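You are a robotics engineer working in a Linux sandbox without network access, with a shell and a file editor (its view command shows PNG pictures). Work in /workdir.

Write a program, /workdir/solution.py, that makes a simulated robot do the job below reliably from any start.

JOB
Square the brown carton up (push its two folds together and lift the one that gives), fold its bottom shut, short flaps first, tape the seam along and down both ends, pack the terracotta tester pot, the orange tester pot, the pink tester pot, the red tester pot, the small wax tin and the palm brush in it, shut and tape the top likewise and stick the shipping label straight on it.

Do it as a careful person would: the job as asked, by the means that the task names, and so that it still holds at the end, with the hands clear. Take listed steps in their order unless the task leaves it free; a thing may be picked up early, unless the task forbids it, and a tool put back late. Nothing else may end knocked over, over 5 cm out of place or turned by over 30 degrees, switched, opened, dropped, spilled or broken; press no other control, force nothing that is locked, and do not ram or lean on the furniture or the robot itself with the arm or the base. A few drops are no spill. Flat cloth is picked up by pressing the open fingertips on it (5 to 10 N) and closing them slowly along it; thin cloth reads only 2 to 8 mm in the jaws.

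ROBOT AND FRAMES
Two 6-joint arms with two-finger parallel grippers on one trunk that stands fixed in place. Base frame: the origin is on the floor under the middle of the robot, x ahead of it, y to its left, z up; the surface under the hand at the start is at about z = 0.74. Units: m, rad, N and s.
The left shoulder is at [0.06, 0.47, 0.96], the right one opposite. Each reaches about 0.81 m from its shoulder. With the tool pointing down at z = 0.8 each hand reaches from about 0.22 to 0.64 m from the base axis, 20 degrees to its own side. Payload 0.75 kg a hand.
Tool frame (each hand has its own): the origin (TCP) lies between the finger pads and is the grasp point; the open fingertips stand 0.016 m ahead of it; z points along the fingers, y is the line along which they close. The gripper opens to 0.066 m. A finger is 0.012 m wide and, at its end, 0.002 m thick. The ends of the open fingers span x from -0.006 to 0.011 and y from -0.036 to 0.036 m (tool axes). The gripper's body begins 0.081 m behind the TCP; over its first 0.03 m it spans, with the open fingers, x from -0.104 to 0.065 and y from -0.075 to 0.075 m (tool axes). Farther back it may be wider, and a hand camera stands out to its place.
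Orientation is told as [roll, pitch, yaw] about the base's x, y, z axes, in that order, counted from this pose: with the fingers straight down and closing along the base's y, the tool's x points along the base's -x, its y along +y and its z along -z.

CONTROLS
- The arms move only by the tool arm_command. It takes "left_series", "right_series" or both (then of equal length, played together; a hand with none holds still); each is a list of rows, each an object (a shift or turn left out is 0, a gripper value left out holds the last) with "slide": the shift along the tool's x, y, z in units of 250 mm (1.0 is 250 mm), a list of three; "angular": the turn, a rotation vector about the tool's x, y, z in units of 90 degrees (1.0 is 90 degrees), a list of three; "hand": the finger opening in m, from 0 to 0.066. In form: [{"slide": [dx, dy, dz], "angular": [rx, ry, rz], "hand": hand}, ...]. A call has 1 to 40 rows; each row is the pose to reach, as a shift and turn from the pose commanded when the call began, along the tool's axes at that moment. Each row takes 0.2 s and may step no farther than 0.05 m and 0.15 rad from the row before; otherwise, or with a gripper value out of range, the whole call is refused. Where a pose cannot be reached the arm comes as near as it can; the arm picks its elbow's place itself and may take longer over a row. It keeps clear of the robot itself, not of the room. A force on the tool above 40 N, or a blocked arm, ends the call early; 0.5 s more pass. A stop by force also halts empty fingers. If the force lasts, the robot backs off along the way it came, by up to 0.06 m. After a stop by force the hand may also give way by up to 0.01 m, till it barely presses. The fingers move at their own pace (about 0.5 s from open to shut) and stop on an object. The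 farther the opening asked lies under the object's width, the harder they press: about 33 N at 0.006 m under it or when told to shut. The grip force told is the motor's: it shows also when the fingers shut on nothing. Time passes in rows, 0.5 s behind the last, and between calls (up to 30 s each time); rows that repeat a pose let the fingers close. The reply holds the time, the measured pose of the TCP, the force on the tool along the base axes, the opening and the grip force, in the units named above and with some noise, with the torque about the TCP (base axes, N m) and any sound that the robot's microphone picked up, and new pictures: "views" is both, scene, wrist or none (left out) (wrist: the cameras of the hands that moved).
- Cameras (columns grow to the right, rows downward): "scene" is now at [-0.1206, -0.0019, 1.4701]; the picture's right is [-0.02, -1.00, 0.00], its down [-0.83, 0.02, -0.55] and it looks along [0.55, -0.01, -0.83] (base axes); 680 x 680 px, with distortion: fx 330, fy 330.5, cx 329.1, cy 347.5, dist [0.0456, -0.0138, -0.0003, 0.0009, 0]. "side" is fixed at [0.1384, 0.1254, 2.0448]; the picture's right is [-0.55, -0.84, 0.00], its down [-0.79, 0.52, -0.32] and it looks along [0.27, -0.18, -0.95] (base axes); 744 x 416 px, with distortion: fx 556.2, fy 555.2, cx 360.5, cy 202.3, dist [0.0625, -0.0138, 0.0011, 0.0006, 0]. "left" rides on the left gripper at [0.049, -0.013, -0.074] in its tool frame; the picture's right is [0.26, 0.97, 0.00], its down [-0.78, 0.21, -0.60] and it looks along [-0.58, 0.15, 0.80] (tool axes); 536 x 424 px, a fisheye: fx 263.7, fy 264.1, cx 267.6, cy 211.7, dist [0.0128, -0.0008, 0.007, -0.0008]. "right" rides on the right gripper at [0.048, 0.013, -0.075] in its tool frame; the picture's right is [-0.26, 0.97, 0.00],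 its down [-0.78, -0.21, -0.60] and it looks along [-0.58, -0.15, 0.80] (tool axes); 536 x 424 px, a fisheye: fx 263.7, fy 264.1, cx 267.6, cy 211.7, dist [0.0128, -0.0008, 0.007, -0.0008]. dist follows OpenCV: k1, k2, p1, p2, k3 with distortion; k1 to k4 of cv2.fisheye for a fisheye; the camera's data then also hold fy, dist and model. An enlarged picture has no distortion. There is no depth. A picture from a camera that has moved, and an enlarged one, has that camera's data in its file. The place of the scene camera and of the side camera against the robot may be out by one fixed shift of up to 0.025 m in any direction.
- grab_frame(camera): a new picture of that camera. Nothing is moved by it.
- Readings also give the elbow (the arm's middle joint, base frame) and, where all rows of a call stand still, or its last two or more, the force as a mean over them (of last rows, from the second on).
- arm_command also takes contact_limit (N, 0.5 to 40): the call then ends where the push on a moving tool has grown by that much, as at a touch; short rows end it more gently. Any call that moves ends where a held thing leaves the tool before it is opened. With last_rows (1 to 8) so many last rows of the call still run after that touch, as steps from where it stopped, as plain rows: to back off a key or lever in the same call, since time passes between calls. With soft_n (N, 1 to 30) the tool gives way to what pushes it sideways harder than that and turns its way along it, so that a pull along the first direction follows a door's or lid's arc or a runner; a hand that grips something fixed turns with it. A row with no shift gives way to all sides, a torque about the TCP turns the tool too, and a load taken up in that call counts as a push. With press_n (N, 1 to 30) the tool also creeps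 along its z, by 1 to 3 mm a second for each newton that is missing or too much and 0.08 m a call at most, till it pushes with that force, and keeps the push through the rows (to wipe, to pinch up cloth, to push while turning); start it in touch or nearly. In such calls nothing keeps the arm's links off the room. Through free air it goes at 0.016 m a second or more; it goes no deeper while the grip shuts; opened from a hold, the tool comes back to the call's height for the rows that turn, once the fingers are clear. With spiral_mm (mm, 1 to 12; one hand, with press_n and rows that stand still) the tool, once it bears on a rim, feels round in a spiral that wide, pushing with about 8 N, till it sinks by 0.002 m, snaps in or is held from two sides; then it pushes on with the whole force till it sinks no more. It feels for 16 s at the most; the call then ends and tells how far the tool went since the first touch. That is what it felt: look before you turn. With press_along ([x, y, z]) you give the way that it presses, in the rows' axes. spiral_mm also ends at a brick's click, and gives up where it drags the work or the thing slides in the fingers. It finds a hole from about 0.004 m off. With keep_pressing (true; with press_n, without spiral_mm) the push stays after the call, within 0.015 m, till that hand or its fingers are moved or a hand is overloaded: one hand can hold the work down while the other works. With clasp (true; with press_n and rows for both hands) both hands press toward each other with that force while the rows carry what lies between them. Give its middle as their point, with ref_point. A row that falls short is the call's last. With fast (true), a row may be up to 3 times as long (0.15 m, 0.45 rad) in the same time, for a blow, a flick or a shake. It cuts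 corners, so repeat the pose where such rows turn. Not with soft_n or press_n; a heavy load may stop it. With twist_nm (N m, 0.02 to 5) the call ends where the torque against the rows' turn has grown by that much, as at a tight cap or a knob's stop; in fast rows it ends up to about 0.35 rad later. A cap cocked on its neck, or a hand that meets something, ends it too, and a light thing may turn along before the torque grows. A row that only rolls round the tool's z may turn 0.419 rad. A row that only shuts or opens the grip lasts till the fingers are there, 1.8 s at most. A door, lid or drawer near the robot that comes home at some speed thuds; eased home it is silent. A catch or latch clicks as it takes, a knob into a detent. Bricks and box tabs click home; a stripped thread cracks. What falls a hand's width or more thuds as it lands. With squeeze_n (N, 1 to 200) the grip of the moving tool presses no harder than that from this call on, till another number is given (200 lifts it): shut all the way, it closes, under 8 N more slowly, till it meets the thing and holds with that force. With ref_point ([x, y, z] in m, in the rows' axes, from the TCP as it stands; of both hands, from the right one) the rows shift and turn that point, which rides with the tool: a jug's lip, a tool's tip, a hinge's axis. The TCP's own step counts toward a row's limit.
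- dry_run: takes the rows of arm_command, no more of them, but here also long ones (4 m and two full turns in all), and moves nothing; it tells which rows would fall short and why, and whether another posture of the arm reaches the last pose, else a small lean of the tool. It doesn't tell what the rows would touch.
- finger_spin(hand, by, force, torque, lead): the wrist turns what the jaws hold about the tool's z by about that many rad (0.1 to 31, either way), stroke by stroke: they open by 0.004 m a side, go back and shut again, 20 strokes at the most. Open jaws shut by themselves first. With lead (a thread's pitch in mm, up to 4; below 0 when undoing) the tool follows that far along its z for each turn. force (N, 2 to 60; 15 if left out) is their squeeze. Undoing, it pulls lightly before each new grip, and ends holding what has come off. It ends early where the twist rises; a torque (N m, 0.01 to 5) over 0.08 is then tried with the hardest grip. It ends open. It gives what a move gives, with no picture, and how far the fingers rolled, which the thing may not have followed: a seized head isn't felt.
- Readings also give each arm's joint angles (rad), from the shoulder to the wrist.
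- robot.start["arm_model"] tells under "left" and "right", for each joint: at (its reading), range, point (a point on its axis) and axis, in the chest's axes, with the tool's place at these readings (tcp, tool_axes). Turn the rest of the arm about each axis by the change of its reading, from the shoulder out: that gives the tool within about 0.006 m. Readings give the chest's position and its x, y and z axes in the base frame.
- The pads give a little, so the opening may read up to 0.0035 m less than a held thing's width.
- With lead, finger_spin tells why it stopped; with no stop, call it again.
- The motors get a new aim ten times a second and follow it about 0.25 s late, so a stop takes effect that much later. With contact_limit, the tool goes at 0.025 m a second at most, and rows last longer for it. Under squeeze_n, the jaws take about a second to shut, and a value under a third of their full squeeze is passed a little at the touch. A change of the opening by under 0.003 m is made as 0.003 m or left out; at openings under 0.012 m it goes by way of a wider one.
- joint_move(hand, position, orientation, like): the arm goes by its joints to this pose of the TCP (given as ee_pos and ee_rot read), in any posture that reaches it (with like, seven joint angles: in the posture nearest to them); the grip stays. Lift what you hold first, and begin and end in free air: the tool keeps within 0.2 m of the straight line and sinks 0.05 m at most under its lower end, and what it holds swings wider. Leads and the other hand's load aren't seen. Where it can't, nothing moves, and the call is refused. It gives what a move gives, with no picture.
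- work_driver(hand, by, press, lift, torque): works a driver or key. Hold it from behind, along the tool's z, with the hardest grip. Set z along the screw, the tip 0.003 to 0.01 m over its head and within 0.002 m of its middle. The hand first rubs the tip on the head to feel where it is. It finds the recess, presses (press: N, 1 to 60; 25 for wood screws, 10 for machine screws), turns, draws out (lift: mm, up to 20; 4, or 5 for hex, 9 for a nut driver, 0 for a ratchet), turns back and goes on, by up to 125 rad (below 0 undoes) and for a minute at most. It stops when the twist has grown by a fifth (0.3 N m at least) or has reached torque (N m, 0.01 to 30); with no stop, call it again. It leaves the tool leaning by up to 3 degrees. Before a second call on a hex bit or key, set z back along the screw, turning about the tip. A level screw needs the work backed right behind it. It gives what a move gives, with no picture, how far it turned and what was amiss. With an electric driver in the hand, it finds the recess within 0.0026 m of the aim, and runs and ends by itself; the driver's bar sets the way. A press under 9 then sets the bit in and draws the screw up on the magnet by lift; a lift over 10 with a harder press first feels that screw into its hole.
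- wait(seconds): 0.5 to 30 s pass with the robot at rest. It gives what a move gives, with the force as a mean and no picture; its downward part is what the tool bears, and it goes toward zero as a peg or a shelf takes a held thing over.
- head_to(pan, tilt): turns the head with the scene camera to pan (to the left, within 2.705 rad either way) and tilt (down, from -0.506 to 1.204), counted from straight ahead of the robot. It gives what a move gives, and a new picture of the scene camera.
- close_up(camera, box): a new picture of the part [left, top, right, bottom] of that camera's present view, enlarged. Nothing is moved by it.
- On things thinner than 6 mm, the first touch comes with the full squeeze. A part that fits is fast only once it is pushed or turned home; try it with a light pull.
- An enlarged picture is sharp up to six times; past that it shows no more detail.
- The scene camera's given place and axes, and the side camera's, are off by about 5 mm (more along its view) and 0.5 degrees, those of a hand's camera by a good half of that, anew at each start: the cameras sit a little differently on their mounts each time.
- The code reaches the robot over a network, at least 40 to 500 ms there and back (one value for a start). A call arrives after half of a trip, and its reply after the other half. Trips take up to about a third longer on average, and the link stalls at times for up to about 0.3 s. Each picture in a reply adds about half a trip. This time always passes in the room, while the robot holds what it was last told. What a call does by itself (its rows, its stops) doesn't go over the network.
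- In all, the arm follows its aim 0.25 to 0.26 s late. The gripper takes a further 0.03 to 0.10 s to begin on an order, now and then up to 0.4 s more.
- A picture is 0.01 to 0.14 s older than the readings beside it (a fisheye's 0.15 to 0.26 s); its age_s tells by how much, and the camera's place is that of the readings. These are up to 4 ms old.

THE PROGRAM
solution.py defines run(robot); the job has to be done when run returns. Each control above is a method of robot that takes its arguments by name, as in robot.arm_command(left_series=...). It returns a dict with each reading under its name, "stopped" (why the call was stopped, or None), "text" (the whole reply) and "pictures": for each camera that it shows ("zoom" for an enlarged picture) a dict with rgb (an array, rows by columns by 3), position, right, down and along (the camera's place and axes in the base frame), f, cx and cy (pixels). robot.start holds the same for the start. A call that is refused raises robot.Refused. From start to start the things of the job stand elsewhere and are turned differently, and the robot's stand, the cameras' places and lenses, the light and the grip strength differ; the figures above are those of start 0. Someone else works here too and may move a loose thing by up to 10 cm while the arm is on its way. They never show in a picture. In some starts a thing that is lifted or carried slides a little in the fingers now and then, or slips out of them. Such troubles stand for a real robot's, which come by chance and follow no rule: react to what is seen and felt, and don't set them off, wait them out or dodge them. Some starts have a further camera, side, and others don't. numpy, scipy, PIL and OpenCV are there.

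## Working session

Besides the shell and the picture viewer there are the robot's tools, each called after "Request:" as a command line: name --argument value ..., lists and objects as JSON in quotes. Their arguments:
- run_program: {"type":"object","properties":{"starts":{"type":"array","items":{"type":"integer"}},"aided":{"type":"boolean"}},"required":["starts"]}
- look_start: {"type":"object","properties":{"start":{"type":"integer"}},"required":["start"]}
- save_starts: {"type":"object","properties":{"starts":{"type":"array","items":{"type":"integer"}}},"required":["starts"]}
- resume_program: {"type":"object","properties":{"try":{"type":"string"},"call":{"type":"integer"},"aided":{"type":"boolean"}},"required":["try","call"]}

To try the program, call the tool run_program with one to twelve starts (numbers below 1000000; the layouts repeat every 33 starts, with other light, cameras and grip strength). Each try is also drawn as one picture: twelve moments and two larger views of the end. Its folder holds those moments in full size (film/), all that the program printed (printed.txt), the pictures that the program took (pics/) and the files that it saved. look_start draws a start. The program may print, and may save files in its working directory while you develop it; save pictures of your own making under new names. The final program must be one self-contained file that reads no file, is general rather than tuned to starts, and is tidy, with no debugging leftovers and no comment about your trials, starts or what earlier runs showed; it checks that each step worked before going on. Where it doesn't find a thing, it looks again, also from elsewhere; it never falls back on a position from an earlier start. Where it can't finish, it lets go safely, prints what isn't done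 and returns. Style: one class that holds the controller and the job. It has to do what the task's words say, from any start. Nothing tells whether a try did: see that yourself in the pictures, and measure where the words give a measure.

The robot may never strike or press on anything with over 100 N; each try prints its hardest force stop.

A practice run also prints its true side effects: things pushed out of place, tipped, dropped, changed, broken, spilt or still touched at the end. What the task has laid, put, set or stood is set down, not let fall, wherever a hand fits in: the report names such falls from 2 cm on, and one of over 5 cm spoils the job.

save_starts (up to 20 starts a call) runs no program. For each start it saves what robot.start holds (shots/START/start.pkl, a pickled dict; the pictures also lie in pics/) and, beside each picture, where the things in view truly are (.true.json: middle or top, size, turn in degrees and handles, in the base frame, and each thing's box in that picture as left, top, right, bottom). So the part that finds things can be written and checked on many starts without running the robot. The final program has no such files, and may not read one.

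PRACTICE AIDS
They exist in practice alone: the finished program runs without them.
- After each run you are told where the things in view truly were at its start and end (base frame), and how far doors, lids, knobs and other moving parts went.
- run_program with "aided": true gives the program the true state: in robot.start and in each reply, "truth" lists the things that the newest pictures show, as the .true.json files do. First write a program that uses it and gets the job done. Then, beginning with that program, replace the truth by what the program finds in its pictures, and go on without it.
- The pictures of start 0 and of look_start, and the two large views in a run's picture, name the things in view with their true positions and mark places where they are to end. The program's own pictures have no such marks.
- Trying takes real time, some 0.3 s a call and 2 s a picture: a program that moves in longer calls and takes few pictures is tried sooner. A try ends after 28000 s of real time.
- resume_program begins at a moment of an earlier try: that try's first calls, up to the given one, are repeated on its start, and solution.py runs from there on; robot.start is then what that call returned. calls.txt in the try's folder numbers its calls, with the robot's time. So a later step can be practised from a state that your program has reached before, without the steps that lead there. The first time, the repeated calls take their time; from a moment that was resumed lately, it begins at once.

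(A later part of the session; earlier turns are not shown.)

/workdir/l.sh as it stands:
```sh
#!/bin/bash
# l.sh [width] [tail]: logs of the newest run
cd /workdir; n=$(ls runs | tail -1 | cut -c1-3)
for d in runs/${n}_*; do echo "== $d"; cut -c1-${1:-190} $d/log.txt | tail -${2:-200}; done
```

```bash
cd /workdir && cat src/60_tape.py
```

```text
    # ------------------------------------------------------------------ taping

    def hold_seam(self):
        """The left hand takes the shut flaps over from the right one, and they walk along till it is near the middle."""
        def left(along, up, push=None, tilt=52):
            return reaching("left", self.on_box(along, 0, up), tilt, 0.05, push)

        right = self.over_seam
        self.follow({"left": [left(-0.15, 0.04, tilt=80), left(-0.13, 0.04, tilt=58), left(-0.085, 0.012)]}, speed=0.08)
        self.follow({"left": [left(-0.085, 0.003, -8 * Z)]}, speed=0.03)
        self.follow({"right": [right(-0.01, 0.015, 0), right(0.06, 0.015), right(0.06, 0.003, -8 * Z)]}, speed=0.08)
        self.follow({"left": [left(-0.085, 0.015, 0), left(-0.04, 0.015), left(-0.04, 0.003, -12 * Z)]}, speed=0.08)
        self.follow({"right": [right(0.06, 0.02, 0), right(0.16, 0.1)]})

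    def take_gun(self):
        """Takes the gun by its handle, once the hand's camera has seen it there."""
        def holding(up, back=0.0):
            roller, G = gun_pose(self.gun)
            return tipped(roller + G @ (GUN_GRIP + up * Z - back * slant(X, 30)), G @ leaning(0, 30))

        self.find_gun()
        self.approach({"right": [holding(0.14), holding(0.05, 0.03)]}, 0.05, self.box_ground(0))
        self.make_up("right")
        self.gun = self.confirm("right", "tape gun", lambda x: gun_parts(*gun_pose(x)), self.gun, GUN_LEVEL, 0.4)
        self.follow({"right": [holding(0.02, 0.03), holding(0)]}, speed=0.06)
        self.make_up("right")
        self.grip("right", 0.0)
        if not 0.015 < self.opening("right") < 0.027:
            raise RuntimeError("the fingers missed the tape gun")
        self.hold_gun(GUN_HELD)
        self.gun_away = True
        self.swing({"right": [holding(0.16)]}, speed=0.08)

    def hold_gun(self, hold):
        """Notes the hand's pose in the gun's axes, from its tilt and the fingertips' shift."""
        R = leaning(0, hold[0])
        self.in_hand = (GUN_GRIP + hold[1:] - R @ TIP, R)
        self.contact["right"] = -R.T @ self.in_hand[0]

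    def measure_gun(self):
        """Sees how the gun has settled in the fingers."""
        def model(hold):
            G = R @ leaning(0, hold[0]).T
            return gun_parts(p + R @ TIP - G @ (GUN_GRIP + hold[1:]), G)

        p, R = self.pose("right")
        middle = p + R @ self.contact["right"] / 2
        top = top_view(self.look_close(middle, 0.45), middle, 0.45, 0.001, self.hiding())
        hold, quality = fit([top], model, GUN_HELD, (12, 0.01, 0.004, 0.002), (24, 16, 12, 8, 6, 4, 3, 2, 2))
        if quality < 0.5:
            raise RuntimeError("the tape gun isn't in the hand as it should be")
        self.hold_gun(hold)
        if np.abs((hold - GUN_HELD) / (15, 0.025, 0.015, 0.015)).max() > 1:
            raise RuntimeError("the tape gun slid in the fingers")

    def gun_at(self, along, up, lean, push=None):
        """A waypoint that has the roller on the seam's line and the handle leaning toward the box's right end."""
        nose = slant(-self.axis, lean)
        G = np.stack([nose, np.cross(np.cross(self.axis, Z), nose), np.cross(self.axis, Z)], axis=1)
        return self.on_box(along, 0, up) + G @ self.in_hand[0], G @ self.in_hand[1], None, push

    def flip_wrist(self, to):
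        """Takes the right wrist through its straight posture to a waypoint while the roller stays in its place."""
        start, roller = self.q["right"], self.contact["right"]
        end = next(q for q in self.postures("right", *to[:2]) if q[4] * start[4] < 0)
        places = [p + R @ roller for p, R in (self.aim["right"], to[:2])]
        steps, q = [], start
        for t in np.linspace(0, 1, 25)[1:]:
            wrist = (start + t * (end - start))[3:]

            def miss(arm):
                p, R = self.pose_at("right", np.r_[arm, wrist])
                return p + R @ roller - places[0] - t * (places[1] - places[0])

            q = np.r_[least_squares(miss, q[:3]).x, wrist]
            steps.append(q)
        self.lead_joints("right", steps, spin=0.3)

    def roll(self, *path, speed=0.04):
        """Leads the roller through places (along, up) with a lean and a push (toward the left end, downward)."""
        return self.follow({"right": [self.gun_at(along, up, lean, -leftward * self.axis - down * Z)
                                      for along, up, lean, leftward, down in path]}, speed=speed)

    def roll_on(self, way, *path):
        """Like roll; at each place it steers back to the path, and makes up for where the surface turns out to be."""
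        for place in path:
            self.roll(place)
            off = self.held_back("right")
            felt = np.clip(off @ way, -0.01, 0.008) * way
            self.trim["right"] = self.trim["right"] + felt - self.felt - np.clip(0.6 * (off - off @ way * way), -0.004, 0.004)
            self.felt = felt

    def start_strip(self):
        """Sticks the tape on the right end, and rolls it up and over the edge till it holds the flaps."""
        self.swing({"right": [self.gun_at(0.2, 0.03, 52), self.gun_at(0.13, -TAPE_DOWN, 52), self.gun_at(0.12, 0.03, 35)]})
        self.roll((0.17, 0.015, 52, 0, 0), speed=0.08)
        self.measure_gun()
        self.roll((ON_END + 0.025, 0, 52, 0, 0), (ON_END + 0.012, -TAPE_DOWN - 0.004, 52, 0, 0), speed=0.08)
        self.make_up("right")
        self.heard.clear()
        self.roll_on(-self.axis, *((ON_END, up - TAPE_DOWN, 54 + 150 * up, 3, 0) for up in (0.004, 0.012, 0.022)))
        self.heard = [sound for sound in self.heard if sound != "snap"]
        self.roll((ON_END, -0.003, 60, 3, 0))
        self.ease("right")
        self.roll((ON_END + 0.003, 0.012, 52, 0, 0), (ON_END - 0.004, ON_TOP + 0.016, 35, 0, 0))
        self.flip_wrist(self.gun_at(ON_END - 0.008, ON_TOP + 0.016, -20))
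        self.roll((LENGTH / 2 - 0.001, ON_TOP + 0.012, -20, 0, 0))
        self.make_up("right")
        self.roll_on(-Z, *((along, ON_TOP, -20, 0, 3.5) for along in (0.107, 0.098, 0.085, 0.068)))
        if "rip" not in self.heard or "snap" in self.heard:
            raise RuntimeError("the tape didn't take on the box")

    def on_left_end(self, out, down, *push):
        """A place for the roller, with the gun as square to the wall as the arm allows: that spares the grip."""
        def free(lean):
            p, R = self.gun_at(-ON_END - out, -down, lean)[:2]
            reach = joint_margin(arm_joints("right", p - self.errors["right"].base, R, self.q["right"]))
            return reach > 0.08 and clearance(hand_points(p, R, 0.022), [PLATFORM]) > -0.013

        return -ON_END - out, -down, next(filter(free, range(-76, -62)), -62), *push

    def finish_strip(self):
        """Rolls the tape on along the seam and down the left end, where the gun's blade cuts it."""
        def holding(up, push=None):
            return tipped(self.on_box(-0.06, 0.066, up), leaning(bearing(self.axis) - 41, 60), 0.01, push)

        self.follow({"left": [reaching("left", self.on_box(-0.045, 0, 0.02), 52, push=0),
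                              reaching("left", self.on_box(-0.12, 0.04, 0.06), 45)]})
        self.approach({"left": [holding(0.03), holding(0.003, -15 * Z)]}, speed=0.05)
        self.roll_on(-Z, *((along, ON_TOP, -20, 0, 3.5) for along in (0.02, -0.03, -0.075, -0.103)))
        self.ease("right")
        self.roll((-ON_END - 0.008, ON_TOP + 0.006, -50, 0, 0), (-ON_END - 0.012, -0.006, -62, 0, 0), self.on_left_end(0.012, 0.012, 0, 0))
        self.make_up("right")
        self.roll_on(self.axis, *(self.on_left_end(0, down, -2.5, 0.5) for down in (0.015, 0.022, 0.033, TAPE_DOWN - 0.003)))
        self.roll((-ON_END, -TAPE_DOWN, -36, -2, 0))
        self.roll((-ON_END - 0.03, 0.01 - TAPE_DOWN, -36, 0, 0), (-ON_END - 0.03, 0.06, -30, 0, 0), (0.03, 0.08, -20, 0, 0), speed=0.1)
        self.follow({"left": [holding(0.03, 0)]})
        self.park("left")

    def raise_gun(self):
        """Takes the upright gun from wherever it is at the box to above its right end."""
        p, R = self.aim["right"]
        roller = p + R @ self.contact["right"]
        self.ease("right")
        self.move("right", p + max(self.rim[2] + 0.06 - roller[2], 0) * Z, push=0, speed=0.08)
        if R @ self.in_hand[1].T[:, 0] @ self.axis > 0:
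            self.roll((0.06, 0.08, -20, 0, 0), speed=0.1)
            self.flip_wrist(self.gun_at(0.08, 0.08, 25))
        self.roll((0.2, 0.06, 40, 0, 0), speed=0.15)

    def put_gun_back(self):
        roller, G = gun_pose(self.gun_home)
        p, R = roller + G @ self.in_hand[0], G @ self.in_hand[1]
        self.swing({"right": [(p + 0.16 * Z, R)]})
        self.swing({"right": [(p + 0.03 * Z, R), (p, R)]}, speed=0.1)
        self.contact["right"] = TIP
        self.make_up("right")
        self.move("right", p - 0.002 * Z, speed=0.03)
        self.grip("right", 0.05)
        self.gun, self.gun_away, self.in_hand = self.gun_home, False, None
        self.ease("right")
        self.move("right", p + 0.015 * Z - 0.03 * R[:, 2])
        self.swing({"right": [(p + 0.16 * Z, R)]})

    def tidy_gun(self):
        """Picks a gun that has slipped out of the hand up and lays it back in its place."""
        if self.gun_away:
            self.take_gun()
            self.put_gun_back()
            self.park("right")

    def taped(self, view, along, up):
        """The share of places on the seam's line where the colour is warmer than that of the card beside them."""
        points = [[self.on_box(a, across, u) for across in (-0.045, -0.008, 0.008, 0.045)] for a, u in np.broadcast(along, up)]
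        tone = sample(smooth(view), project(view, points)) / view["table"]
        warm = (tone[..., 0] - tone[..., 2]) / tone.sum(axis=-1)
        return np.mean(warm[:, 1:3].min(axis=1) > warm[:, ::3].min(axis=1) + 0.06)

    def strip_whole(self):
        """Looks whether the tape lies on the seam and on both ends."""
        end, down = LENGTH / 2 + CARD, np.linspace(-0.008, -0.03, 8)
        self.swing({"right": [looking(self.on_box(end, 0, -0.02), bearing(self.axis) + 180, 42, 0.19)]}, OPEN)
        right = self.taped(self.look("right"), end, down)
        self.park()
        view = self.look_close(self.rim, 0.36)
        return min(right, self.taped(view, np.linspace(-0.1, 0.1, 30), 0.003), self.taped(view, -end, down)) > 0.8
```

Request:
resume_program --try "128_start4" --call 775 --aided true

```text
start 4: the program ran to its end; ended at 1518 s after 29 calls; force stops 0; side effects: kit gun is still touched; picture: runs/131_start4/film.png
truly, at the start (base frame, m): terracotta tester pot middle [0.456, 0.105, 0.766], turned -129.0 degrees; brown carton inside top [0.481, -0.133, 0.823], turned -130.0 degrees; orange tester pot middle [0.364, 0.097, 0.766], turned 123.0 degrees; pink tester pot middle [0.471, 0.18, 0.766], turned 92.0 degrees; red tester pot middle [0.384, 0.18, 0.766], turned 179.0 degrees; small wax tin middle [0.573, 0.18, 0.754], turned 83.0 degrees; palm brush middle [0.558, 0.081, 0.771], turned -86.0 degrees; shipping label middle [0.672, 0.127, 0.815], turned -72.0 degrees; brown carton back bottom flap middle [0.343, -0.226, 0.751], turned to 0.0 degrees (shut 90.0, open 0.0); brown carton right bottom flap middle [0.327, -0.252, 0.745], turned to -0.0 degrees (shut 90.0, open 0.0); brown carton front bottom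 flap middle [0.445, -0.103, 0.742], turned to 0.0 degrees (shut 90.0, open 0.0); brown carton left bottom flap middle [0.467, -0.082, 0.748], turned to 0.0 degrees (shut 90.0, open 0.0); brown carton back wall middle [0.414, -0.285, 0.751], turned to 178.0 degrees (shut 90.0, open 0.0); brown carton left wall middle [0.535, -0.138, 0.748], turned to 2.0 degrees (shut 90.0, open 0.0); brown carton back top flap middle [0.484, -0.343, 0.751], turned to 0.0 degrees (shut 90.0, open 0.0); brown carton front top flap middle [0.586, -0.22, 0.742], turned to 0.0 degrees (shut 90.0, open 0.0)
truly, at the end (base frame, m): brown carton middle [0.468, -0.144, 0.792], turned -58.0 degrees; palm brush middle [0.331, -0.16, 0.778], turned 29.0 degrees; shipping label middle [0.672, 0.127, 0.815], turned -72.0 degrees; red tape gun middle [0.414, -0.21, 1.07], turned -63.0 degrees; brown carton front top flap middle [0.433, -0.166, 0.843], turned to 90.3 degrees (shut 90.0, open 0.0); brown carton back top flap middle [0.365, -0.212, 0.843], turned to 90.2 degrees (shut 90.0, open 0.0); brown carton left top flap middle [0.362, -0.128, 0.839], turned to 90.0 degrees (shut 90.0, open 0.0); brown carton right top flap middle [0.436, -0.25, 0.839], turned to 90.0 degrees (shut 90.0, open 0.0); brown carton back wall middle [0.33, -0.233, 0.792], turned to 91.3 degrees (shut 90.0, open 0.0); brown carton left wall middle [0.34, -0.094, 0.792], turned to 88.7 degrees (shut 90.0, open 0.0); brown carton right wall middle [0.458, -0.284, 0.792], turned to 88.7 degrees (shut 90.0, open 0.0); brown carton front bottom flap middle [0.433, -0.166, 0.742], turned to 90.0 degrees (shut 90.0, open 0.0)
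truly, parts that move: brown carton back bottom flap turns from 90 (shut) to 0 (open) degrees: 0 at the start, 0 to 0 on the way, 0 at the end; brown carton right bottom flap turns from 90 (shut) to 0 (open) degrees: -0 at the start, -0 to -0 on the way, -0 at the end; brown carton front bottom flap turns from 90 (shut) to 0 (open) degrees: 0 at the start, 0 to 90 on the way, 90 at the end; brown carton left bottom flap turns from 90 (shut) to 0 (open) degrees: 0 at the start, 0 to 0 on the way, 0 at the end; brown carton back wall turns from 90 (shut) to 0 (open) degrees: 178 at the start, 91.3 to 178 on the way, 91.3 at the end; brown carton left wall turns from 90 (shut) to 0 (open) degrees: 2 at the start, 2 to 88.7 on the way, 88.7 at the end; brown carton back top flap turns from 90 (shut) to 0 (open) degrees: 0 at the start, 0 to 90.3 on the way, 90.2 at the end; brown carton front top flap turns from 90 (shut) to 0 (open) degrees: 0 at the start, 0 to 90.3 on the way, 90.3 at the end
```

```bash
cd /workdir && cat src/70_job.py src/65_pack.py src/45_carry.py
```

```text
    # ------------------------------------------------------------------ the job

    def put_back(self, hand, name, place, R):
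        """Sets a carried thing down where it was taken from; notes one that slipped out over the box."""
        self.upset = True
        if self.opening(hand) > 0.02:
            self.shift(hand, lift_over(*self.aim[hand], self.box_ground()) * Z, speed=0.08)
            self.put(hand, name, place, R)
        elif clearance(level_of(self.aim[hand][0], TABLE)[None], self.box_ground()) < 0.05:
            self.slipped = name
        self.carried = None

    def set_down(self, hand):
        if hand == "right" and self.in_hand and self.opening(hand) > 0.01:
            if abs(self.aim[hand][1][2] @ self.in_hand[1][2]) < 0.7:
                self.raise_gun()
            self.put_gun_back()
        elif self.carried and self.carried[0] == hand:
            self.put_back(*self.carried)

    def let_go(self, hand):
        """Sets down what a hand holds and takes it clear."""
        self.attempt(self.set_down, hand, hands=())
        self.contact[hand] = TIP
        self.in_hand = None if hand == "right" else self.in_hand
        self.ease(hand)
        p, R = self.aim[hand]
        clear = p - 0.06 * max(0.7 + R[2, 2], 0) * R[:, 2]
        for goal in (clear + 0.01 * Z, level_of(clear, max(p[2], 0.96))):
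            with contextlib.suppress(RuntimeError):
                self.move(hand, goal, opening=min(self.opening(hand) + 0.008, OPEN), push=0, speed=0.08, squeeze_n=200)
        self.park(hand)

    def attempt(self, step, *arguments, hands=HANDS, tries=3):
        """Runs a step; after a trouble the hands let go and it begins anew."""
        for left in range(tries)[::-1]:
            try:
                return step(*arguments)
            except RuntimeError as trouble:
                if not left:
                    raise
                print(f"{trouble}; trying again")
                for hand in hands:
                    self.let_go(hand)

    def look_round(self):
        self.survey()
        self.find_gun()
        self.gun_home = self.gun
        self.find_label()

    def square_up(self, pokes):
        tube, opened = Shape(UNFOLDED, 0, True), False
        if self.rim is not None:
            with contextlib.suppress(RuntimeError):
                opened = self.find_box(tube) and self.skew < 75
        if not opened:
            self.rim, self.box = None, []
            self.make_room()
            self.open_carton(next(pokes))
        elif self.skew > 12:
            self.reopen_carton()
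        self.find_box(tube)
        if abs(self.skew) > 12:
            raise RuntimeError("the carton didn't stay square")

    def set_upright(self, lower):
        """Brings the carton into the work place with its open end up: onto its lower flaps, or over its side onto its shut bottom."""
        shapes = [Shape(SHUT, 0)] * (lower == 90) + [Shape(UNFOLDED, lower, True), Shape(UNFOLDED, lower)]
        expected = 0
        for _ in range(6):
            shape = self.find_box(shapes[expected], *shapes[:expected], *shapes[expected + 1:])
            off = np.linalg.norm((self.rim - WORK)[:2]) / 0.025 + abs(bearing(self.axis) - WORK[2]) / 12
            if shape == shapes[-1] and off < 1.2:
                return
            if shape.upper == SHUT:
                self.lay_down()
            else:
                self.stand_up(shape)
            self.park()
            expected = min(shapes.index(shape) + 1, len(shapes) - 1)
        raise RuntimeError("the carton doesn't stand in the work place")

    def shut(self, lower):
        """Folds the upper flaps, or presses those down that are folded already, and leaves the left hand on the seam."""
        if self.find_box(*(Shape(upper, lower) for upper in (UNFOLDED, SHORT_SPRUNG, ALL_SPRUNG, SHUT))).upper in (UNFOLDED, SHORT_SPRUNG):
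            self.fold_short_flaps()
            self.fold_long_flaps()
        else:
            self.swing({"left": [reaching("left", self.on_box(-0.2, 0, 0.08), 70)], "right": [self.over_seam(-0.01, 0.09)]}, OPEN)
        self.press_seam()
        self.hold_seam()
        self.park("right")
        self.find_box(Shape(SHUT, lower))

    def begin_taping(self):
        self.take_gun()
        self.start_strip()

    def tape(self, lower):
        """Lays a strip over the held seam, and another one where that isn't whole."""
        for again in range(3):
            if again:
                self.attempt(self.shut, lower)
            self.attempt(self.begin_taping, hands=["right"], tries=4)
            try:
                self.finish_strip()
            except RuntimeError as trouble:
                print(trouble)
                self.let_go("left")
            self.let_go("right")
            self.attempt(self.tidy_gun, hands=["right"], tries=4)
            if self.strip_whole():
                return
        raise RuntimeError("the tape doesn't lie as it should")

    def pack_things(self):
        for _ in range(4 * len(THINGS)):
            self.park()
            self.find_box(Shape(UNFOLDED, 90))
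            self.find_things()
            if not self.things:
                return
            self.pack(next(name for name in THINGS if name in self.things))
        raise RuntimeError("a thing stays out of the right hand's reach")

    def steps(self):
        attempt = self.attempt
        return {"finding the carton, the tape gun and the label": [self.take_hold, lambda: attempt(self.look_round)],
                "squaring the carton up": [lambda: attempt(self.square_up, itertools.cycle((0.009, 0.0105, 0.0075, 0.012)), tries=8)],
                "folding the bottom shut": [lambda: attempt(self.set_upright, 0), lambda: attempt(self.shut, 0)],
                "taping the bottom": [lambda: self.tape(0)],
                "packing": [lambda: attempt(self.set_upright, 90), lambda: attempt(self.pack_things, tries=8)],
                "shutting the top": [lambda: attempt(self.shut, 90)],
                "taping the top": [lambda: self.tape(90)],
                "labelling": [lambda: attempt(self.stick_label)]}

    def work(self):
        steps = self.steps()
        try:
            for name in list(steps):
                for part in steps[name]:
                    part()
                del steps[name]
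            print("The carton is packed, taped and labelled.")
        except (RuntimeError, self.robot.Refused) as trouble:
            print(f"Stopped, as {trouble}. Not done: {'; '.join(steps)}.")
            for hand in HANDS:
                with contextlib.suppress(RuntimeError, self.robot.Refused):
                    self.let_go(hand)

    # ------------------------------------------------------------------ packing

    def pack(self, name):
        """Sets a thing down in the emptiest place in the box; one that the right hand can't take is only brought nearer."""
        rise = HEIGHT + FLAP + 0.02
        taking = self.grasp("right", name, self.things[name], PACKING_TILT, rise)
        if taking is None:
            spots = sorted(self.free_spots(name, []), key=lambda spot: np.linalg.norm((self.on_box(-0.22, 0.05, 0))[:2] - spot[:2]))
            return self.shift_thing(name, (spot for spot in spots if self.grasp("right", name, spot, PACKING_TILT, rise, 6) is not None))
        self.pick("right", name, taking, rise)
        number = self.filled.argmin()
        along, across, toward = PLACES[number]
        place = np.r_[self.on_box(along, across, 0)[:2], self.carried[2][2:]]
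        R = leaning(bearing(self.axis) + toward, PACKING_TILT)
        floor = max(FLOOR, TABLE + 0.038 - (self.holding(name, place, R)[0] + R @ PAD)[2])
        up = self.filled[number] = self.lower("right", name, place, R, rise, floor)
        height = THINGS[name].height if len(place) == 2 else THINGS[name].width
        if up + height > HEIGHT:
            raise RuntimeError("something lies in the way in the box")
        self.release("right", name, rise - up)
        self.filled[number] += height
        self.packed.append(name)

    # ------------------------------------------------------------------ labelling

    def label_paths(self, aside, roll):
        """The left hand's waypoints for peeling the label off and for laying it, when it is pinched at an angle."""
        def peeling(along, up):
            point = level_of(self.label, LABEL_LEVEL + up) + (along - LABEL[0] / 2) * heading(self.label[2])
            return tipped(point, leaning(self.label[2] + aside, 78, roll))

        def laying(along, up, tilt, back=0.0):
            toward = bearing(self.axis) + aside
            return tipped(self.on_box(along, LABEL_ACROSS, up) - back * heading(toward), leaning(toward, tilt, roll))

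        pinch = peeling(0.016, 0)
        near = [(pinch[0] - back * heading(self.label[2] + aside) + up * Z, pinch[1]) for back, up in ((0.06, 0.1), (0.04, 0.002))]
        return (near + [pinch] + [peeling(*step) for step in ((0.016, 0.015), (0.022, 0.04), (0.022, 0.07), (-0.02, 0.11))],
                [laying(-0.035, 0.09, 78), laying(-0.033, 0.045, 78), laying(-0.04, 0.025, 76), laying(-0.042, 0.008, 72),
                 laying(-0.042, 0.012, 72), laying(-0.042, 0.014, 72, 0.032), laying(-0.042, 0.05, 72, 0.09)])

    def stick_label(self):
        """The left hand peels the label off by its free end and lays it; the right hand presses it on."""
        def rating(choice):
            peel, lay = self.label_paths(*choice)
            room = min(clearance(hand_points(*waypoint[:2], 0.024), self.box_ground(0)) for waypoint in peel)
            return min(self.posture_for("left", peel)[0], self.posture_for("left", lay)[0], 10 * room, 0.15) - abs(choice[0]) / 2000

        def right(along, across, up, push=None):
            return tipped(self.on_box(along, LABEL_ACROSS + across, up), leaning(bearing(self.axis) + 180, 8, 180), 0.02, push)

        self.find_label()
        peel, lay = self.label_paths(*max(itertools.product(range(-60, 31, 10), (90, -90)), key=rating))
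        self.swing({"left": peel}, 0.024)
        self.follow({"left": peel[1:2]})
        self.make_up("left")
        self.follow({"left": peel[2:3]}, speed=0.04)
        self.make_up("left")
        self.grip("left", 0.0)
        self.follow({"left": peel[3:]}, speed=0.04)
        self.swing({"left": lay})
        self.make_up("left")
        self.follow({"left": lay[1:4]}, speed=0.04)
        self.approach({"right": [right(0.02, 0, 0.06), right(0.02, 0, 0.012)]}, 0.02)
        self.follow({"right": [right(0.02, 0, 0.003, -6 * Z)]}, speed=0.03)
        self.move("left", *lay[4][:2], 0.01, rest=2)
        self.follow({"left": lay[5:]}, speed=0.04)
        self.park("left")
        for along in (0.042, 0, -0.042):
            self.follow({"right": [(self.aim["right"][0] + 0.012 * Z, None, None, 0)]
                         + [right(along, across, *step) for across in (-0.018, 0.018) for step in ((0.015, 0), (0.003, -6 * Z), (0.003,), (0.015, 0))]},
                        speed=0.04)
        self.park("right")
        self.check_label()

    def check_label(self):
        middle = self.on_box(0, LABEL_ACROSS, 0.002)
        top = top_view(self.look_close(middle, 0.3), middle, 0.26, 0.001, self.arms())
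        place, quality = fit([top], lambda x: label_parts(level_of(x, middle[2]), x[2]), vec(*middle[:2], bearing(self.axis)), (0.02, 0.02, 10))
        if quality < 0.7 or abs(place[2] - bearing(self.axis)) > 6:
            raise RuntimeError("the label doesn't lie straight on the box")

    # ------------------------------------------------------------------ moving the things

    def box_ground(self, flaps=FLAP):
        return [] if self.rim is None else [block(self.rim, self.rim[2] + flaps, CARD, (LENGTH / 2, WIDTH / 2), self.axis)]

    def fixtures(self):
        """The label's feeder and the tape gun as it lies, as blocks."""
        blocks = []
        if self.label is not None:
            blocks += [block(self.label + 0.014 * heading(self.label[2]), LABEL_LEVEL, 0, (0.072, 0.06), heading(self.label[2]))]
        if self.gun is not None:
            roller, G = gun_pose(self.gun)
            blocks += [block(roller + G @ GUN_ROLL, 0.797, 0.054), block(roller + G @ vec(-0.23, 0.0345, 0), 0.785, 0, (0.065, 0.011), G[:, 0]),
                       block(roller + G @ vec(-0.03, 0.015, 0), 0.795, 0.02, (0.03, 0), G @ heading(-27))]
        return blocks

    def thing_ground(self, name):
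        thing, place = THINGS[name], self.things[name]
        if len(place) == 2:
            return block(place, TABLE + thing.height, thing.width / 2)
        return block(place, TABLE + thing.width, 0, (thing.height / 2, thing.width / 2), heading(place[2]))

    def hurdles(self, but=None):
        return self.box_ground() + self.fixtures() + [self.thing_ground(name) for name in self.things if name != but]

    @staticmethod
    def holding(name, place, R, up=0.0):
        """A waypoint that has the pads at the grip of a thing, so far above a place on the table."""
        level = THINGS[name].grip[1] if len(place) == 2 else THINGS[name].width / 2
        return level_of(place, TABLE + level + up) - R @ PAD, R

    @staticmethod
    def gape(name):
        return min(OPEN, THINGS[name].width + 0.015)

    def grasp(self, hand, name, place, tilt, rise, slack=18):
        """The best axes of the tool, at a tilt, with which a hand can come down on a thing and lift it; None if there are none."""
        rated, others = [], self.hurdles(name) + [PLATFORM]
        for aside in range(-180, 180, 6):
            toward = bearing(level_of(place, 0) - SHOULDER[hand]) + aside
            askew = 0 if len(place) == 2 else abs(wrap(toward - place[2], 180))
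            if askew <= slack:
                path = [self.holding(name, place, leaning(toward, tilt), up) for up in (rise, 0)]
                reach = min((path_margin(hand, q, path) for q in postures(hand, *path[0])[:1]), default=-1.0)
                room = clearance(hand_points(*path[1], self.gape(name)), others) if reach > 0.03 else 0.0
                if room > 0.003:
                    rated.append((min(room, 0.02) / 0.02 + min(reach, 0.2) / 0.4 - abs(aside) / 400 - askew / 40, path[0][1]))
        return max(rated, key=lambda entry: entry[0], default=(0, None))[1]

    def pick(self, hand, name, R, rise):
        """Takes a thing by its grip, once the hand's camera has seen it there."""
        thing, over, place = THINGS[name], self.hurdles(), self.things.pop(name)
        self.approach({hand: [self.holding(name, place, R, up) for up in (max(rise, 0.09), 0.06)]}, self.gape(name), over)
        self.make_up(hand)
        eye = self.aim[hand][0] + R @ HAND_CAMERA
        place = self.confirm(hand, name, lambda x: thing_parts(name, x, eye), place, TABLE + thing.height / 2, 0.2)
        self.follow({hand: [self.holding(name, place, R, 0.035)]}, speed=0.08)
        self.make_up(hand)
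        self.follow({hand: [self.holding(name, place, R)]}, speed=0.06)
        self.grip(hand, 0.0, squeeze_n=22)
        if not thing.grip[0] - 0.009 < self.opening(hand) < thing.width + 0.006:
            raise RuntimeError(f"the fingers missed the {name}")
        self.carried, self.slipped = (hand, name, place, R), None
        self.ease(hand)
        self.follow({hand: [self.holding(name, place, R, 0.02)]}, speed=0.05)
        self.follow({hand: [self.holding(name, place, R, rise)]}, speed=0.12)

    def lower(self, hand, name, place, R, rise, floor=0.0):
        """Takes a held thing over a place and lowers it till it rests; gives the height at which it does."""
        def at(up):
            return self.holding(name, place, R, up)

        self.swing({hand: [at(rise), at(floor)]}, speed=0.15, over=self.hurdles())
        self.make_up(hand)
        for up in (0.075, 0.055, 0.04, 0.025, 0.012, 0.001, -0.009, -0.016):
            if floor + up < rise:
                self.follow({hand: [at(floor + up)]}, speed=0.08 if up > 0.07 else 0.04)
                if up > 0.07:
                    self.make_up(hand)
                elif self.held_back(hand)[2] > 0.007:
                    up += self.held_back(hand)[2]
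                    self.follow({hand: [at(floor + up - 0.002)]})
                    break
        return floor + up

    def release(self, hand, name, rise):
        if self.opening(hand) < 0.02:
            raise RuntimeError(f"the {name} was lost")
        self.grip(hand, THINGS[name].width + 0.009, squeeze_n=200)
        self.carried = None
        self.shift(hand, rise * Z, speed=0.1)
        self.ease(hand)

    def put(self, hand, name, place, R):
        self.release(hand, name, 0.09 - self.lower(hand, name, place, R, 0.035))
        self.things[name] = place

    def free_spots(self, name, zones):
        """Places on the bare table, clear of zones, where a thing can stand or lie as it does."""
        others = self.hurdles(name)
        leftmost = max([self.label[1] + 0.03] + [place[1] for place in self.things.values()])
        turns = [()] if len(self.things[name]) == 2 else range(0, 180, 20)
        for top in self.table_views(TABLE):
            bare = cv2.blur(top["seen"]["table"], (33, 33))[::10, ::10] > 0.9
            for spot in top["grid"][::10, ::10][bare]:
                if 0.285 < spot[0] < 0.62 and spot[1] < leftmost and clearance(spot[None], zones) > 0 and clearance(spot[None], others) > 0.05:
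                    yield from (np.r_[spot[:2], yaw] for yaw in turns)

    def shift_thing(self, name, spots):
        """Sets a thing on the first of the spots that a hand can take it to."""
        ways = [(hand, tilt, self.grasp(hand, name, self.things[name], tilt, 0.09)) for hand in HANDS for tilt in (15, 30, 38, 46)]
        for spot in spots:
            for hand, tilt, taking in ways:
                putting = None if taking is None else self.grasp(hand, name, spot, tilt, 0.09, 3)
                if putting is not None:
                    self.pick(hand, name, taking, 0.035)
                    self.put(hand, name, spot, putting)
                    return self.park(hand, over=self.hurdles())
        raise RuntimeError(f"no hand can move the {name} aside")
```

```bash
cd /workdir && ./l.sh 170 40; cat src/30_ctrl.py
```

```text
== runs/131_start4
#775 t=1466 real=0 > finish_strip
  leans [-76, -75, -73, -70, -67]
  leans [-76, -74, -72, -69, -67]
  #787 [-120   -1  -13] true [-124   -5  -23] ax [-1  1] lean -75 rot [ 0  0 -1] F [-20   9  -9] box 2 o21.8 rip
  #789 [-118   -3  -20] true [-124   -8  -31] ax [-1  1] lean -73 rot [ 0 -1 -1] F [-20   7  -8] box 2 o22.1
  #791 [-118   -4  -28] true [-124   -9  -39] ax [-1  1] lean -71 rot [ 0 -1 -1] F [-19   7  -8] box 2 o22.1
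  #793 [-117   -1  -37] true [-124   -6  -48] ax [-1  1] lean -68 rot [ 0 -1 -2] F [-18   7  -8] box 2 o22.1
  #795 [-116   -1  -46] true [-124   -8  -59] ax [-2  1] lean -66 rot [ 1 -1 -2] F [-18   6  -9] box 2 o22.1 snap rip
  #797 [-112    6  -48] true [-128   -5  -55] ax [-2  2] lean -35 rot [ 1 -3 -3] F [-12   6  -6] box 2 o22.4 snap
  #799 [38  4 81] true [24  2 78] ax [-1  1] lean -18 rot [ 0  0 -2] F [-4  9 -2] box 2 o22.1
  @804 brown carton [0.468, -0.144, 0.792] y-58.0 t90 | red tape gun [0.414, -0.21, 1.07] y-63.0 t88 | Bt=90 Bw=91 Fb=90 Ft=90 Lt=90 Lw=89 Rt=90 Rw=89
end #804 t=1518 real=77

class CartonJob:
    """The controller of the two arms and the steps of the job."""

    def __init__(self, robot):
        self.robot = robot
        self.now = robot.start
        self.errors = dict.fromkeys(CAMERAS, Errors(np.zeros(6), np.zeros(6), np.zeros(3)))
        self.aim = {hand: self.pose(hand) for hand in HANDS}
        self.sent = dict(self.aim)
        self.q = {hand: self.joints(hand) for hand in HANDS}
        self.way = {hand: np.zeros(6) for hand in HANDS}
        self.push = {hand: np.zeros(3) for hand in HANDS}
        self.trim = {hand: np.zeros(3) for hand in HANDS}
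        self.contact, self.felt = dict.fromkeys(HANDS, TIP), np.zeros(3)
        self.heard, self.tables, self.lens = [], {}, None
        self.things, self.packed, self.box, self.filled = {}, [], [], np.zeros(len(PLACES))
        self.carried, self.slipped, self.upset = None, None, False
        self.gun, self.gun_home, self.gun_away, self.in_hand = None, None, False, None
        self.flat = self.label = self.rim = self.axis = self.skew = None

    # ------------------------------------------------------------------ moving

    def call(self, name, **arguments):
        reply = getattr(self.robot, name)(**arguments)
        if "left_ee_pos" in reply:
            self.now = reply
        for line in reply["text"].splitlines():
            self.heard += line[7:].split(", ") if line.startswith("heard: ") else []
        return reply

    def take_hold(self):
        """Commands each hand to where it is, so that the commanded pose is known."""
        for hand in HANDS:
            self.start_afresh(hand)
            self.set_joints(hand)

    def start_afresh(self, hand):
        self.aim[hand], self.sent[hand] = self.pose(hand), self.read_pose(hand)
        self.q[hand] = self.joints(hand) + self.errors[hand].joints
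        self.way[hand], self.push[hand], self.trim[hand] = np.zeros(6), np.zeros(3), np.zeros(3)

    def joints(self, hand):
        return np.delete(self.now[hand + "_joint angles"], 2) * JOINT_SIGN[hand]

    def read_pose(self, hand):
        angles = self.now[hand + "_ee_rot"]
        return vec(*self.now[hand + "_ee_pos"]), Rotation.from_euler("xyz", angles).as_matrix() @ TOOL_DOWN

    def pose(self, hand):
        """Where the TCP truly is."""
        return corrected(hand, self.joints(hand), self.errors[hand], *self.read_pose(hand))

    def pose_at(self, hand, q):
        p, R = arm_chain(hand, q)[:2]
        return p + self.errors[hand].base, R

    def postures(self, hand, p, R):
        return postures(hand, p - self.errors[hand].base, R)

    def opening(self, hand):
        return self.now[hand + "_opening"]

    def held_back(self, hand):
        """How far the tool's working point rests from where it was sent."""
        (p, R), (aim_p, aim_R) = self.pose(hand), self.aim[hand]
        return p - aim_p + (R - aim_R) @ self.contact[hand]

    def rows_for(self, paths, speed, spin):
        """Cuts the hands' waypoints (place, axes, opening, push; None keeps) into rows that are played together."""
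        rows = {hand: [] for hand in paths}
        at = {hand: (*self.aim[hand], None, self.push[hand]) for hand in paths}
        for points in zip(*paths.values()):
            legs, count = {}, 1
            for hand, point in zip(paths, points):
                p, R, opening, push = (*point, None, None)[:4]
                p = at[hand][0] if p is None else np.asarray(p, float)
                R = at[hand][1] if R is None else R
                push = at[hand][3] if push is None else push + np.zeros(3)
                legs[hand] = (p - at[hand][0], rotvec(at[hand][1].T @ R), opening, push - at[hand][3])
                count = max(count, np.linalg.norm(legs[hand][0]) / min(0.2 * speed, 0.034),
                            np.linalg.norm(legs[hand][1]) / min(0.2 * spin, 0.105), np.linalg.norm(legs[hand][3]) / 2)
            count = int(np.ceil(count - 1e-6))
            for hand, (shift, twist, opening, more) in legs.items():
                p, R, _, push = at[hand]
                rows[hand] += [(p + t * shift, R @ Rotation.from_rotvec(t * twist).as_matrix(), opening, push + t * more)
                               for t in np.linspace(0, 1, count + 1)[1:]]
                at[hand] = rows[hand][-1]
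        return rows

    def led_rows(self, hand, rows):
        """The rows, each with the pose to command so that the lagging joints arrive there, the joints' way and their angles."""
        q, way, led = self.q[hand], self.way[hand], []
        for p, R, opening, push, *given in rows:
            nxt = given[0] if given else eased_joints(hand, p + self.trim[hand] - self.errors[hand].base, R, q)
            if joint_margin(nxt) < min(0.01, joint_margin(q)):
                raise RuntimeError(f"the {hand} hand can't reach {np.round(p, 3)}")
            way, q = np.clip(way + (nxt - q) / 0.002, -1, 1), nxt
            ask = q - self.errors[hand].joints - joint_lag(hand, q, way, -push, self.contact[hand])
            led.append(Row(arm_chain(hand, ask)[:2], (p, R), opening, push, way, q))
        return led

    def short_rows(self, led):
        """Splits the rows that step farther than the robot allows."""
        short = {hand: [] for hand in led}
        for rows in zip(*led.values()):
            froms = [short[hand][-1].sent if short[hand] else self.sent[hand] for hand in led]
            count = int(max(steps_between(start, row.sent, 0.048, 0.145) for start, row in zip(froms, rows))) + 1
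            for hand, start, row in zip(led, froms, rows):
                short[hand] += [row._replace(sent=between(start, row.sent, t)) for t in np.linspace(0, 1, count + 1)[1:]]
        return short

    def play(self, rows, **options):
        """Sends the rows; raises where the robot stops short."""
        led = self.short_rows({hand: self.led_rows(hand, rows[hand]) for hand in rows})
        while any(led.values()):
            count = min([40] + [k for hand in led for k, row in enumerate(led[hand][:40])
                                if np.linalg.norm(rotvec(self.sent[hand][1].T @ row.sent[1])) > 2.8])
            series = {}
            for hand in led:
                p, R = self.sent[hand]
                series[hand + "_series"] = [
                    {"slide": (R.T @ (row.sent[0] - p) / 0.25).tolist(), "angular": (rotvec(R.T @ row.sent[1]) / (np.pi / 2)).tolist(),
                     **({} if row.opening is None else {"hand": float(row.opening)})} for row in led[hand][:count]]
            reply = self.call("arm_command", **series, **options)
            for hand in led:
                self.sent[hand], self.aim[hand], _, self.push[hand], self.way[hand], self.q[hand] = led[hand][:count][-1]
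                del led[hand][:count]
            short = [hand for hand in led if f"{hand} hand out of reach" in reply["text"]
                     and steps_between(self.pose(hand), self.aim[hand], 0.015, 0.08) > 1]
            if reply["stopped"] or short:
                for hand in short or HANDS:
                    self.start_afresh(hand)
                raise RuntimeError(reply["stopped"] or f"the {short[0]} hand fell short")

    def follow(self, paths, speed=0.15, spin=0.5, rest=0, **options):
        rows = self.rows_for(paths, speed, spin)
        self.play({hand: series + series[-1:] * rest for hand, series in rows.items()}, **options)

    def make_up(self, hand):
        """From now on commands a hand farther by as much as it rests short."""
        self.trim[hand] = np.clip(self.trim[hand] - np.clip(self.held_back(hand), -0.01, 0.01), -0.02, 0.02)
        self.follow({hand: [(None, None)]}, rest=1)

    def ease(self, hand):
        self.trim[hand] = np.zeros(3)
        self.felt = self.felt * (hand == "left")

    def move(self, hand, p=None, R=None, opening=None, push=None, **options):
        self.follow({hand: [(p, R, opening, push)]}, **options)

    def shift(self, hand, by, **options):
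        self.move(hand, self.aim[hand][0] + by, **options)

    def grip(self, hand, opening, **options):
        self.move(hand, opening=opening, rest=2, **options)

    def posture_for(self, hand, path):
        """The joint angles at a path's first waypoint from which the arm follows it best, and how well."""
        rated = [(min(path_margin(hand, q, path), 0.3) - 0.01 * np.abs(q - self.q[hand]).sum(), q)
                 for q in self.postures(hand, *path[0][:2])]
        return max(rated, key=lambda entry: entry[0], default=(-1.0, None))

    def best_of(self, hand, paths):
        return max(paths, key=lambda path: self.posture_for(hand, path)[0])

    def raised(self, hand, q, lift):
        """The joint angles with the TCP higher; where that is out of reach, the whole arm is raised at its shoulder."""
        p, R = self.pose_at(hand, q)
        for higher in self.postures(hand, p + lift * Z, R)[:1]:
            return np.r_[higher[:3], q[3:]] if joint_margin(np.r_[higher[:3], q[3:]]) > 0.01 else q
        return q - 2 * lift * np.eye(6)[1]

    def swing(self, paths, opening=None, speed=0.2, over=()):
        """Takes hands through free air, and over blocks, to the first waypoints of their paths, evenly in their joints."""
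        for hand, path in paths.items():
            start, end = self.q[hand], self.posture_for(hand, path)[1]
            if joint_margin(end) < 0.01:
                raise RuntimeError(f"the {hand} hand can't reach {np.round(path[0][0], 3)}")
            steps = np.linspace(start, end, int(np.abs(end - start).max() / 0.08) + 2)
            poses = [self.pose_at(hand, q) for q in steps]
            sunk = np.linspace(poses[0][0][2], poses[-1][0][2], len(steps)) - [p[2] for p, _ in poses]
            lifts = np.maximum(sunk, maximum_filter1d([lift_over(*pose, over) for pose in poses], 3))
            steps = [self.raised(hand, q, lift) for q, lift in zip(steps, lifts)] + [end]
            self.lead_joints(hand, steps[int(lifts[0] == 0):len(lifts) + int(lifts[-1] > 0)], opening, speed)
            self.set_joints(hand)

    def lead_joints(self, hand, steps, opening=None, speed=0.2, spin=0.6):
        """Leads an arm through joint angles; the forearm doesn't roll while the wrist passes its straight posture."""
        self.ease(hand)
        steps = np.array([self.q[hand], *steps])
        bend = steps[:, 4] - self.errors[hand].joints[4]
        if bend[0] * bend[-1] < 0:
            straight = np.abs(bend) < 0.2
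            straight[[0, -1]] = False
            roll = np.interp(0, *(column[np.argsort(bend)] for column in (bend, steps[:, 3])))
            steps[straight, 5] += steps[straight, 3] - roll
            steps[straight, 3] = roll
        rows = []
        for start, end in zip(steps, steps[1:]):
            count = max(steps_between(arm_chain(hand, start), arm_chain(hand, end), min(0.2 * speed, 0.034), min(0.2 * spin, 0.105)),
                        np.abs(end - start).max() / 0.2)
            rows += [(*self.pose_at(hand, q), opening, self.push[hand], q) for q in np.linspace(start, end, int(count) + 2)[1:]]
        self.play({hand: rows})

    def set_joints(self, hand):
        """Ends the drift that rows gather, by a joint move to the pose that is commanded already."""
        p, R = self.sent[hand]
        try:
            self.call("joint_move", hand=hand, position=p.tolist(),
                      like=np.insert((self.q[hand] - self.errors[hand].joints) * JOINT_SIGN[hand], 2, 0).tolist(),
                      orientation=Rotation.from_matrix(R @ TOOL_DOWN).as_euler("xyz").tolist())
        except self.robot.Refused:
            self.q[hand] = min(self.postures(hand, *self.aim[hand]), key=lambda q: np.abs(q - self.joints(hand)).sum(), default=self.q[hand])

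    def approach(self, paths, opening=None, over=(), **options):
        """Swings to the paths' first waypoints and follows the others."""
        self.swing(paths, opening, over=over)
        self.follow({hand: path[1:] for hand, path in paths.items()}, **options)
```

View /workdir/runs/131_start4/film.png

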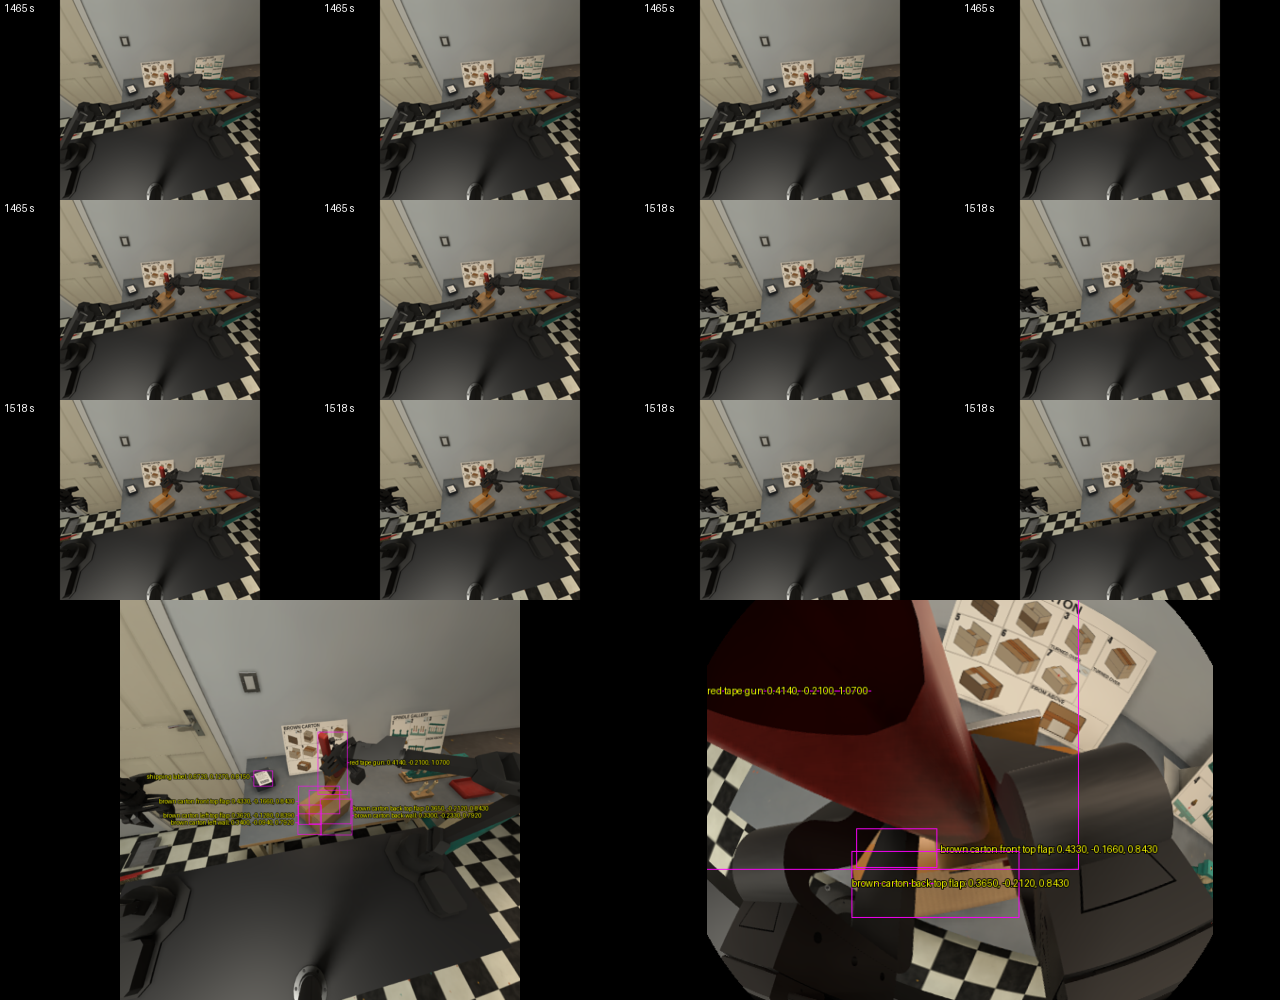

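```bash
cd /workdir && ls runs/131_start4/pics | tail -12; cat tools/pic.py
```

```text
853_zoom.json
853_zoom.png
855_zoom.json
855_zoom.png
857_zoom.json
857_zoom.png
859_zoom.json
859_zoom.png
861_zoom.json
861_zoom.png
864_zoom.json
864_zoom.png
# pic.py RUN_START call... : zoom pictures taken at (or last before) these calls
from tools.lib import *
def zooms(r):
    d=rundir(r); first=min(states(r)); cl=[int(l.split()[0]) for l in open(d+'/calls.txt') if 'close_up' in l and int(l.split()[0])>first]
    return dict(zip(cl,sorted(glob.glob(d+'/pics/*zoom.png'),key=lambda f:int(os.path.basename(f).split('_')[0]))))
if __name__=='__main__':
    ims=[]; size=int(os.environ.get('S',400))
    for a in sys.argv[1:]:
        if '_' in a: r=a; z=zooms(r); continue
        n=max(k for k in z if k<=int(a)); im=cv2.resize(cv2.imread(z[n])[...,::-1],(size,size),interpolation=cv2.INTER_AREA); cv2.putText(im,f'{r} {n}',(5,15),0,.5,(0,255,0)); ims.append(im)
    sheet(ims,min(len(ims),int(os.environ.get('C',3))))
```

```bash
cd /workdir && S=400 C=3 ./py tools/pic.py 131_4 788 792 796 798 800 804; tail -32 runs/131_start4/calls.txt | cut -c1-150
```

```text
773 1463.8 s arm_command
774 1464.9 s arm_command
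775 1466.2 s arm_command
776 1469.0 s arm_command
777 1473.9 s arm_command
778 1474.9 s joint_move
779 1477.2 s arm_command
780 1479.1 s arm_command
781 1481.3 s arm_command
782 1483.2 s arm_command
783 1484.7 s arm_command
784 1491.8 s arm_command
785 1492.9 s arm_command
786 1494.3 s arm_command
787 1494.5 s close_up
788 1495.7 s arm_command
789 1495.9 s close_up
790 1497.0 s arm_command
791 1497.2 s close_up
792 1498.2 s arm_command
793 1498.5 s close_up
794 1499.5 s arm_command
795 1499.8 s close_up
796 1503.2 s arm_command
797 1503.5 s close_up
798 1508.1 s arm_command
799 1508.3 s close_up
800 1510.8 s arm_command
801 1511.0 s close_up
802 1516.7 s arm_command
803 1517.7 s joint_move
804 1517.9 s close_up
```

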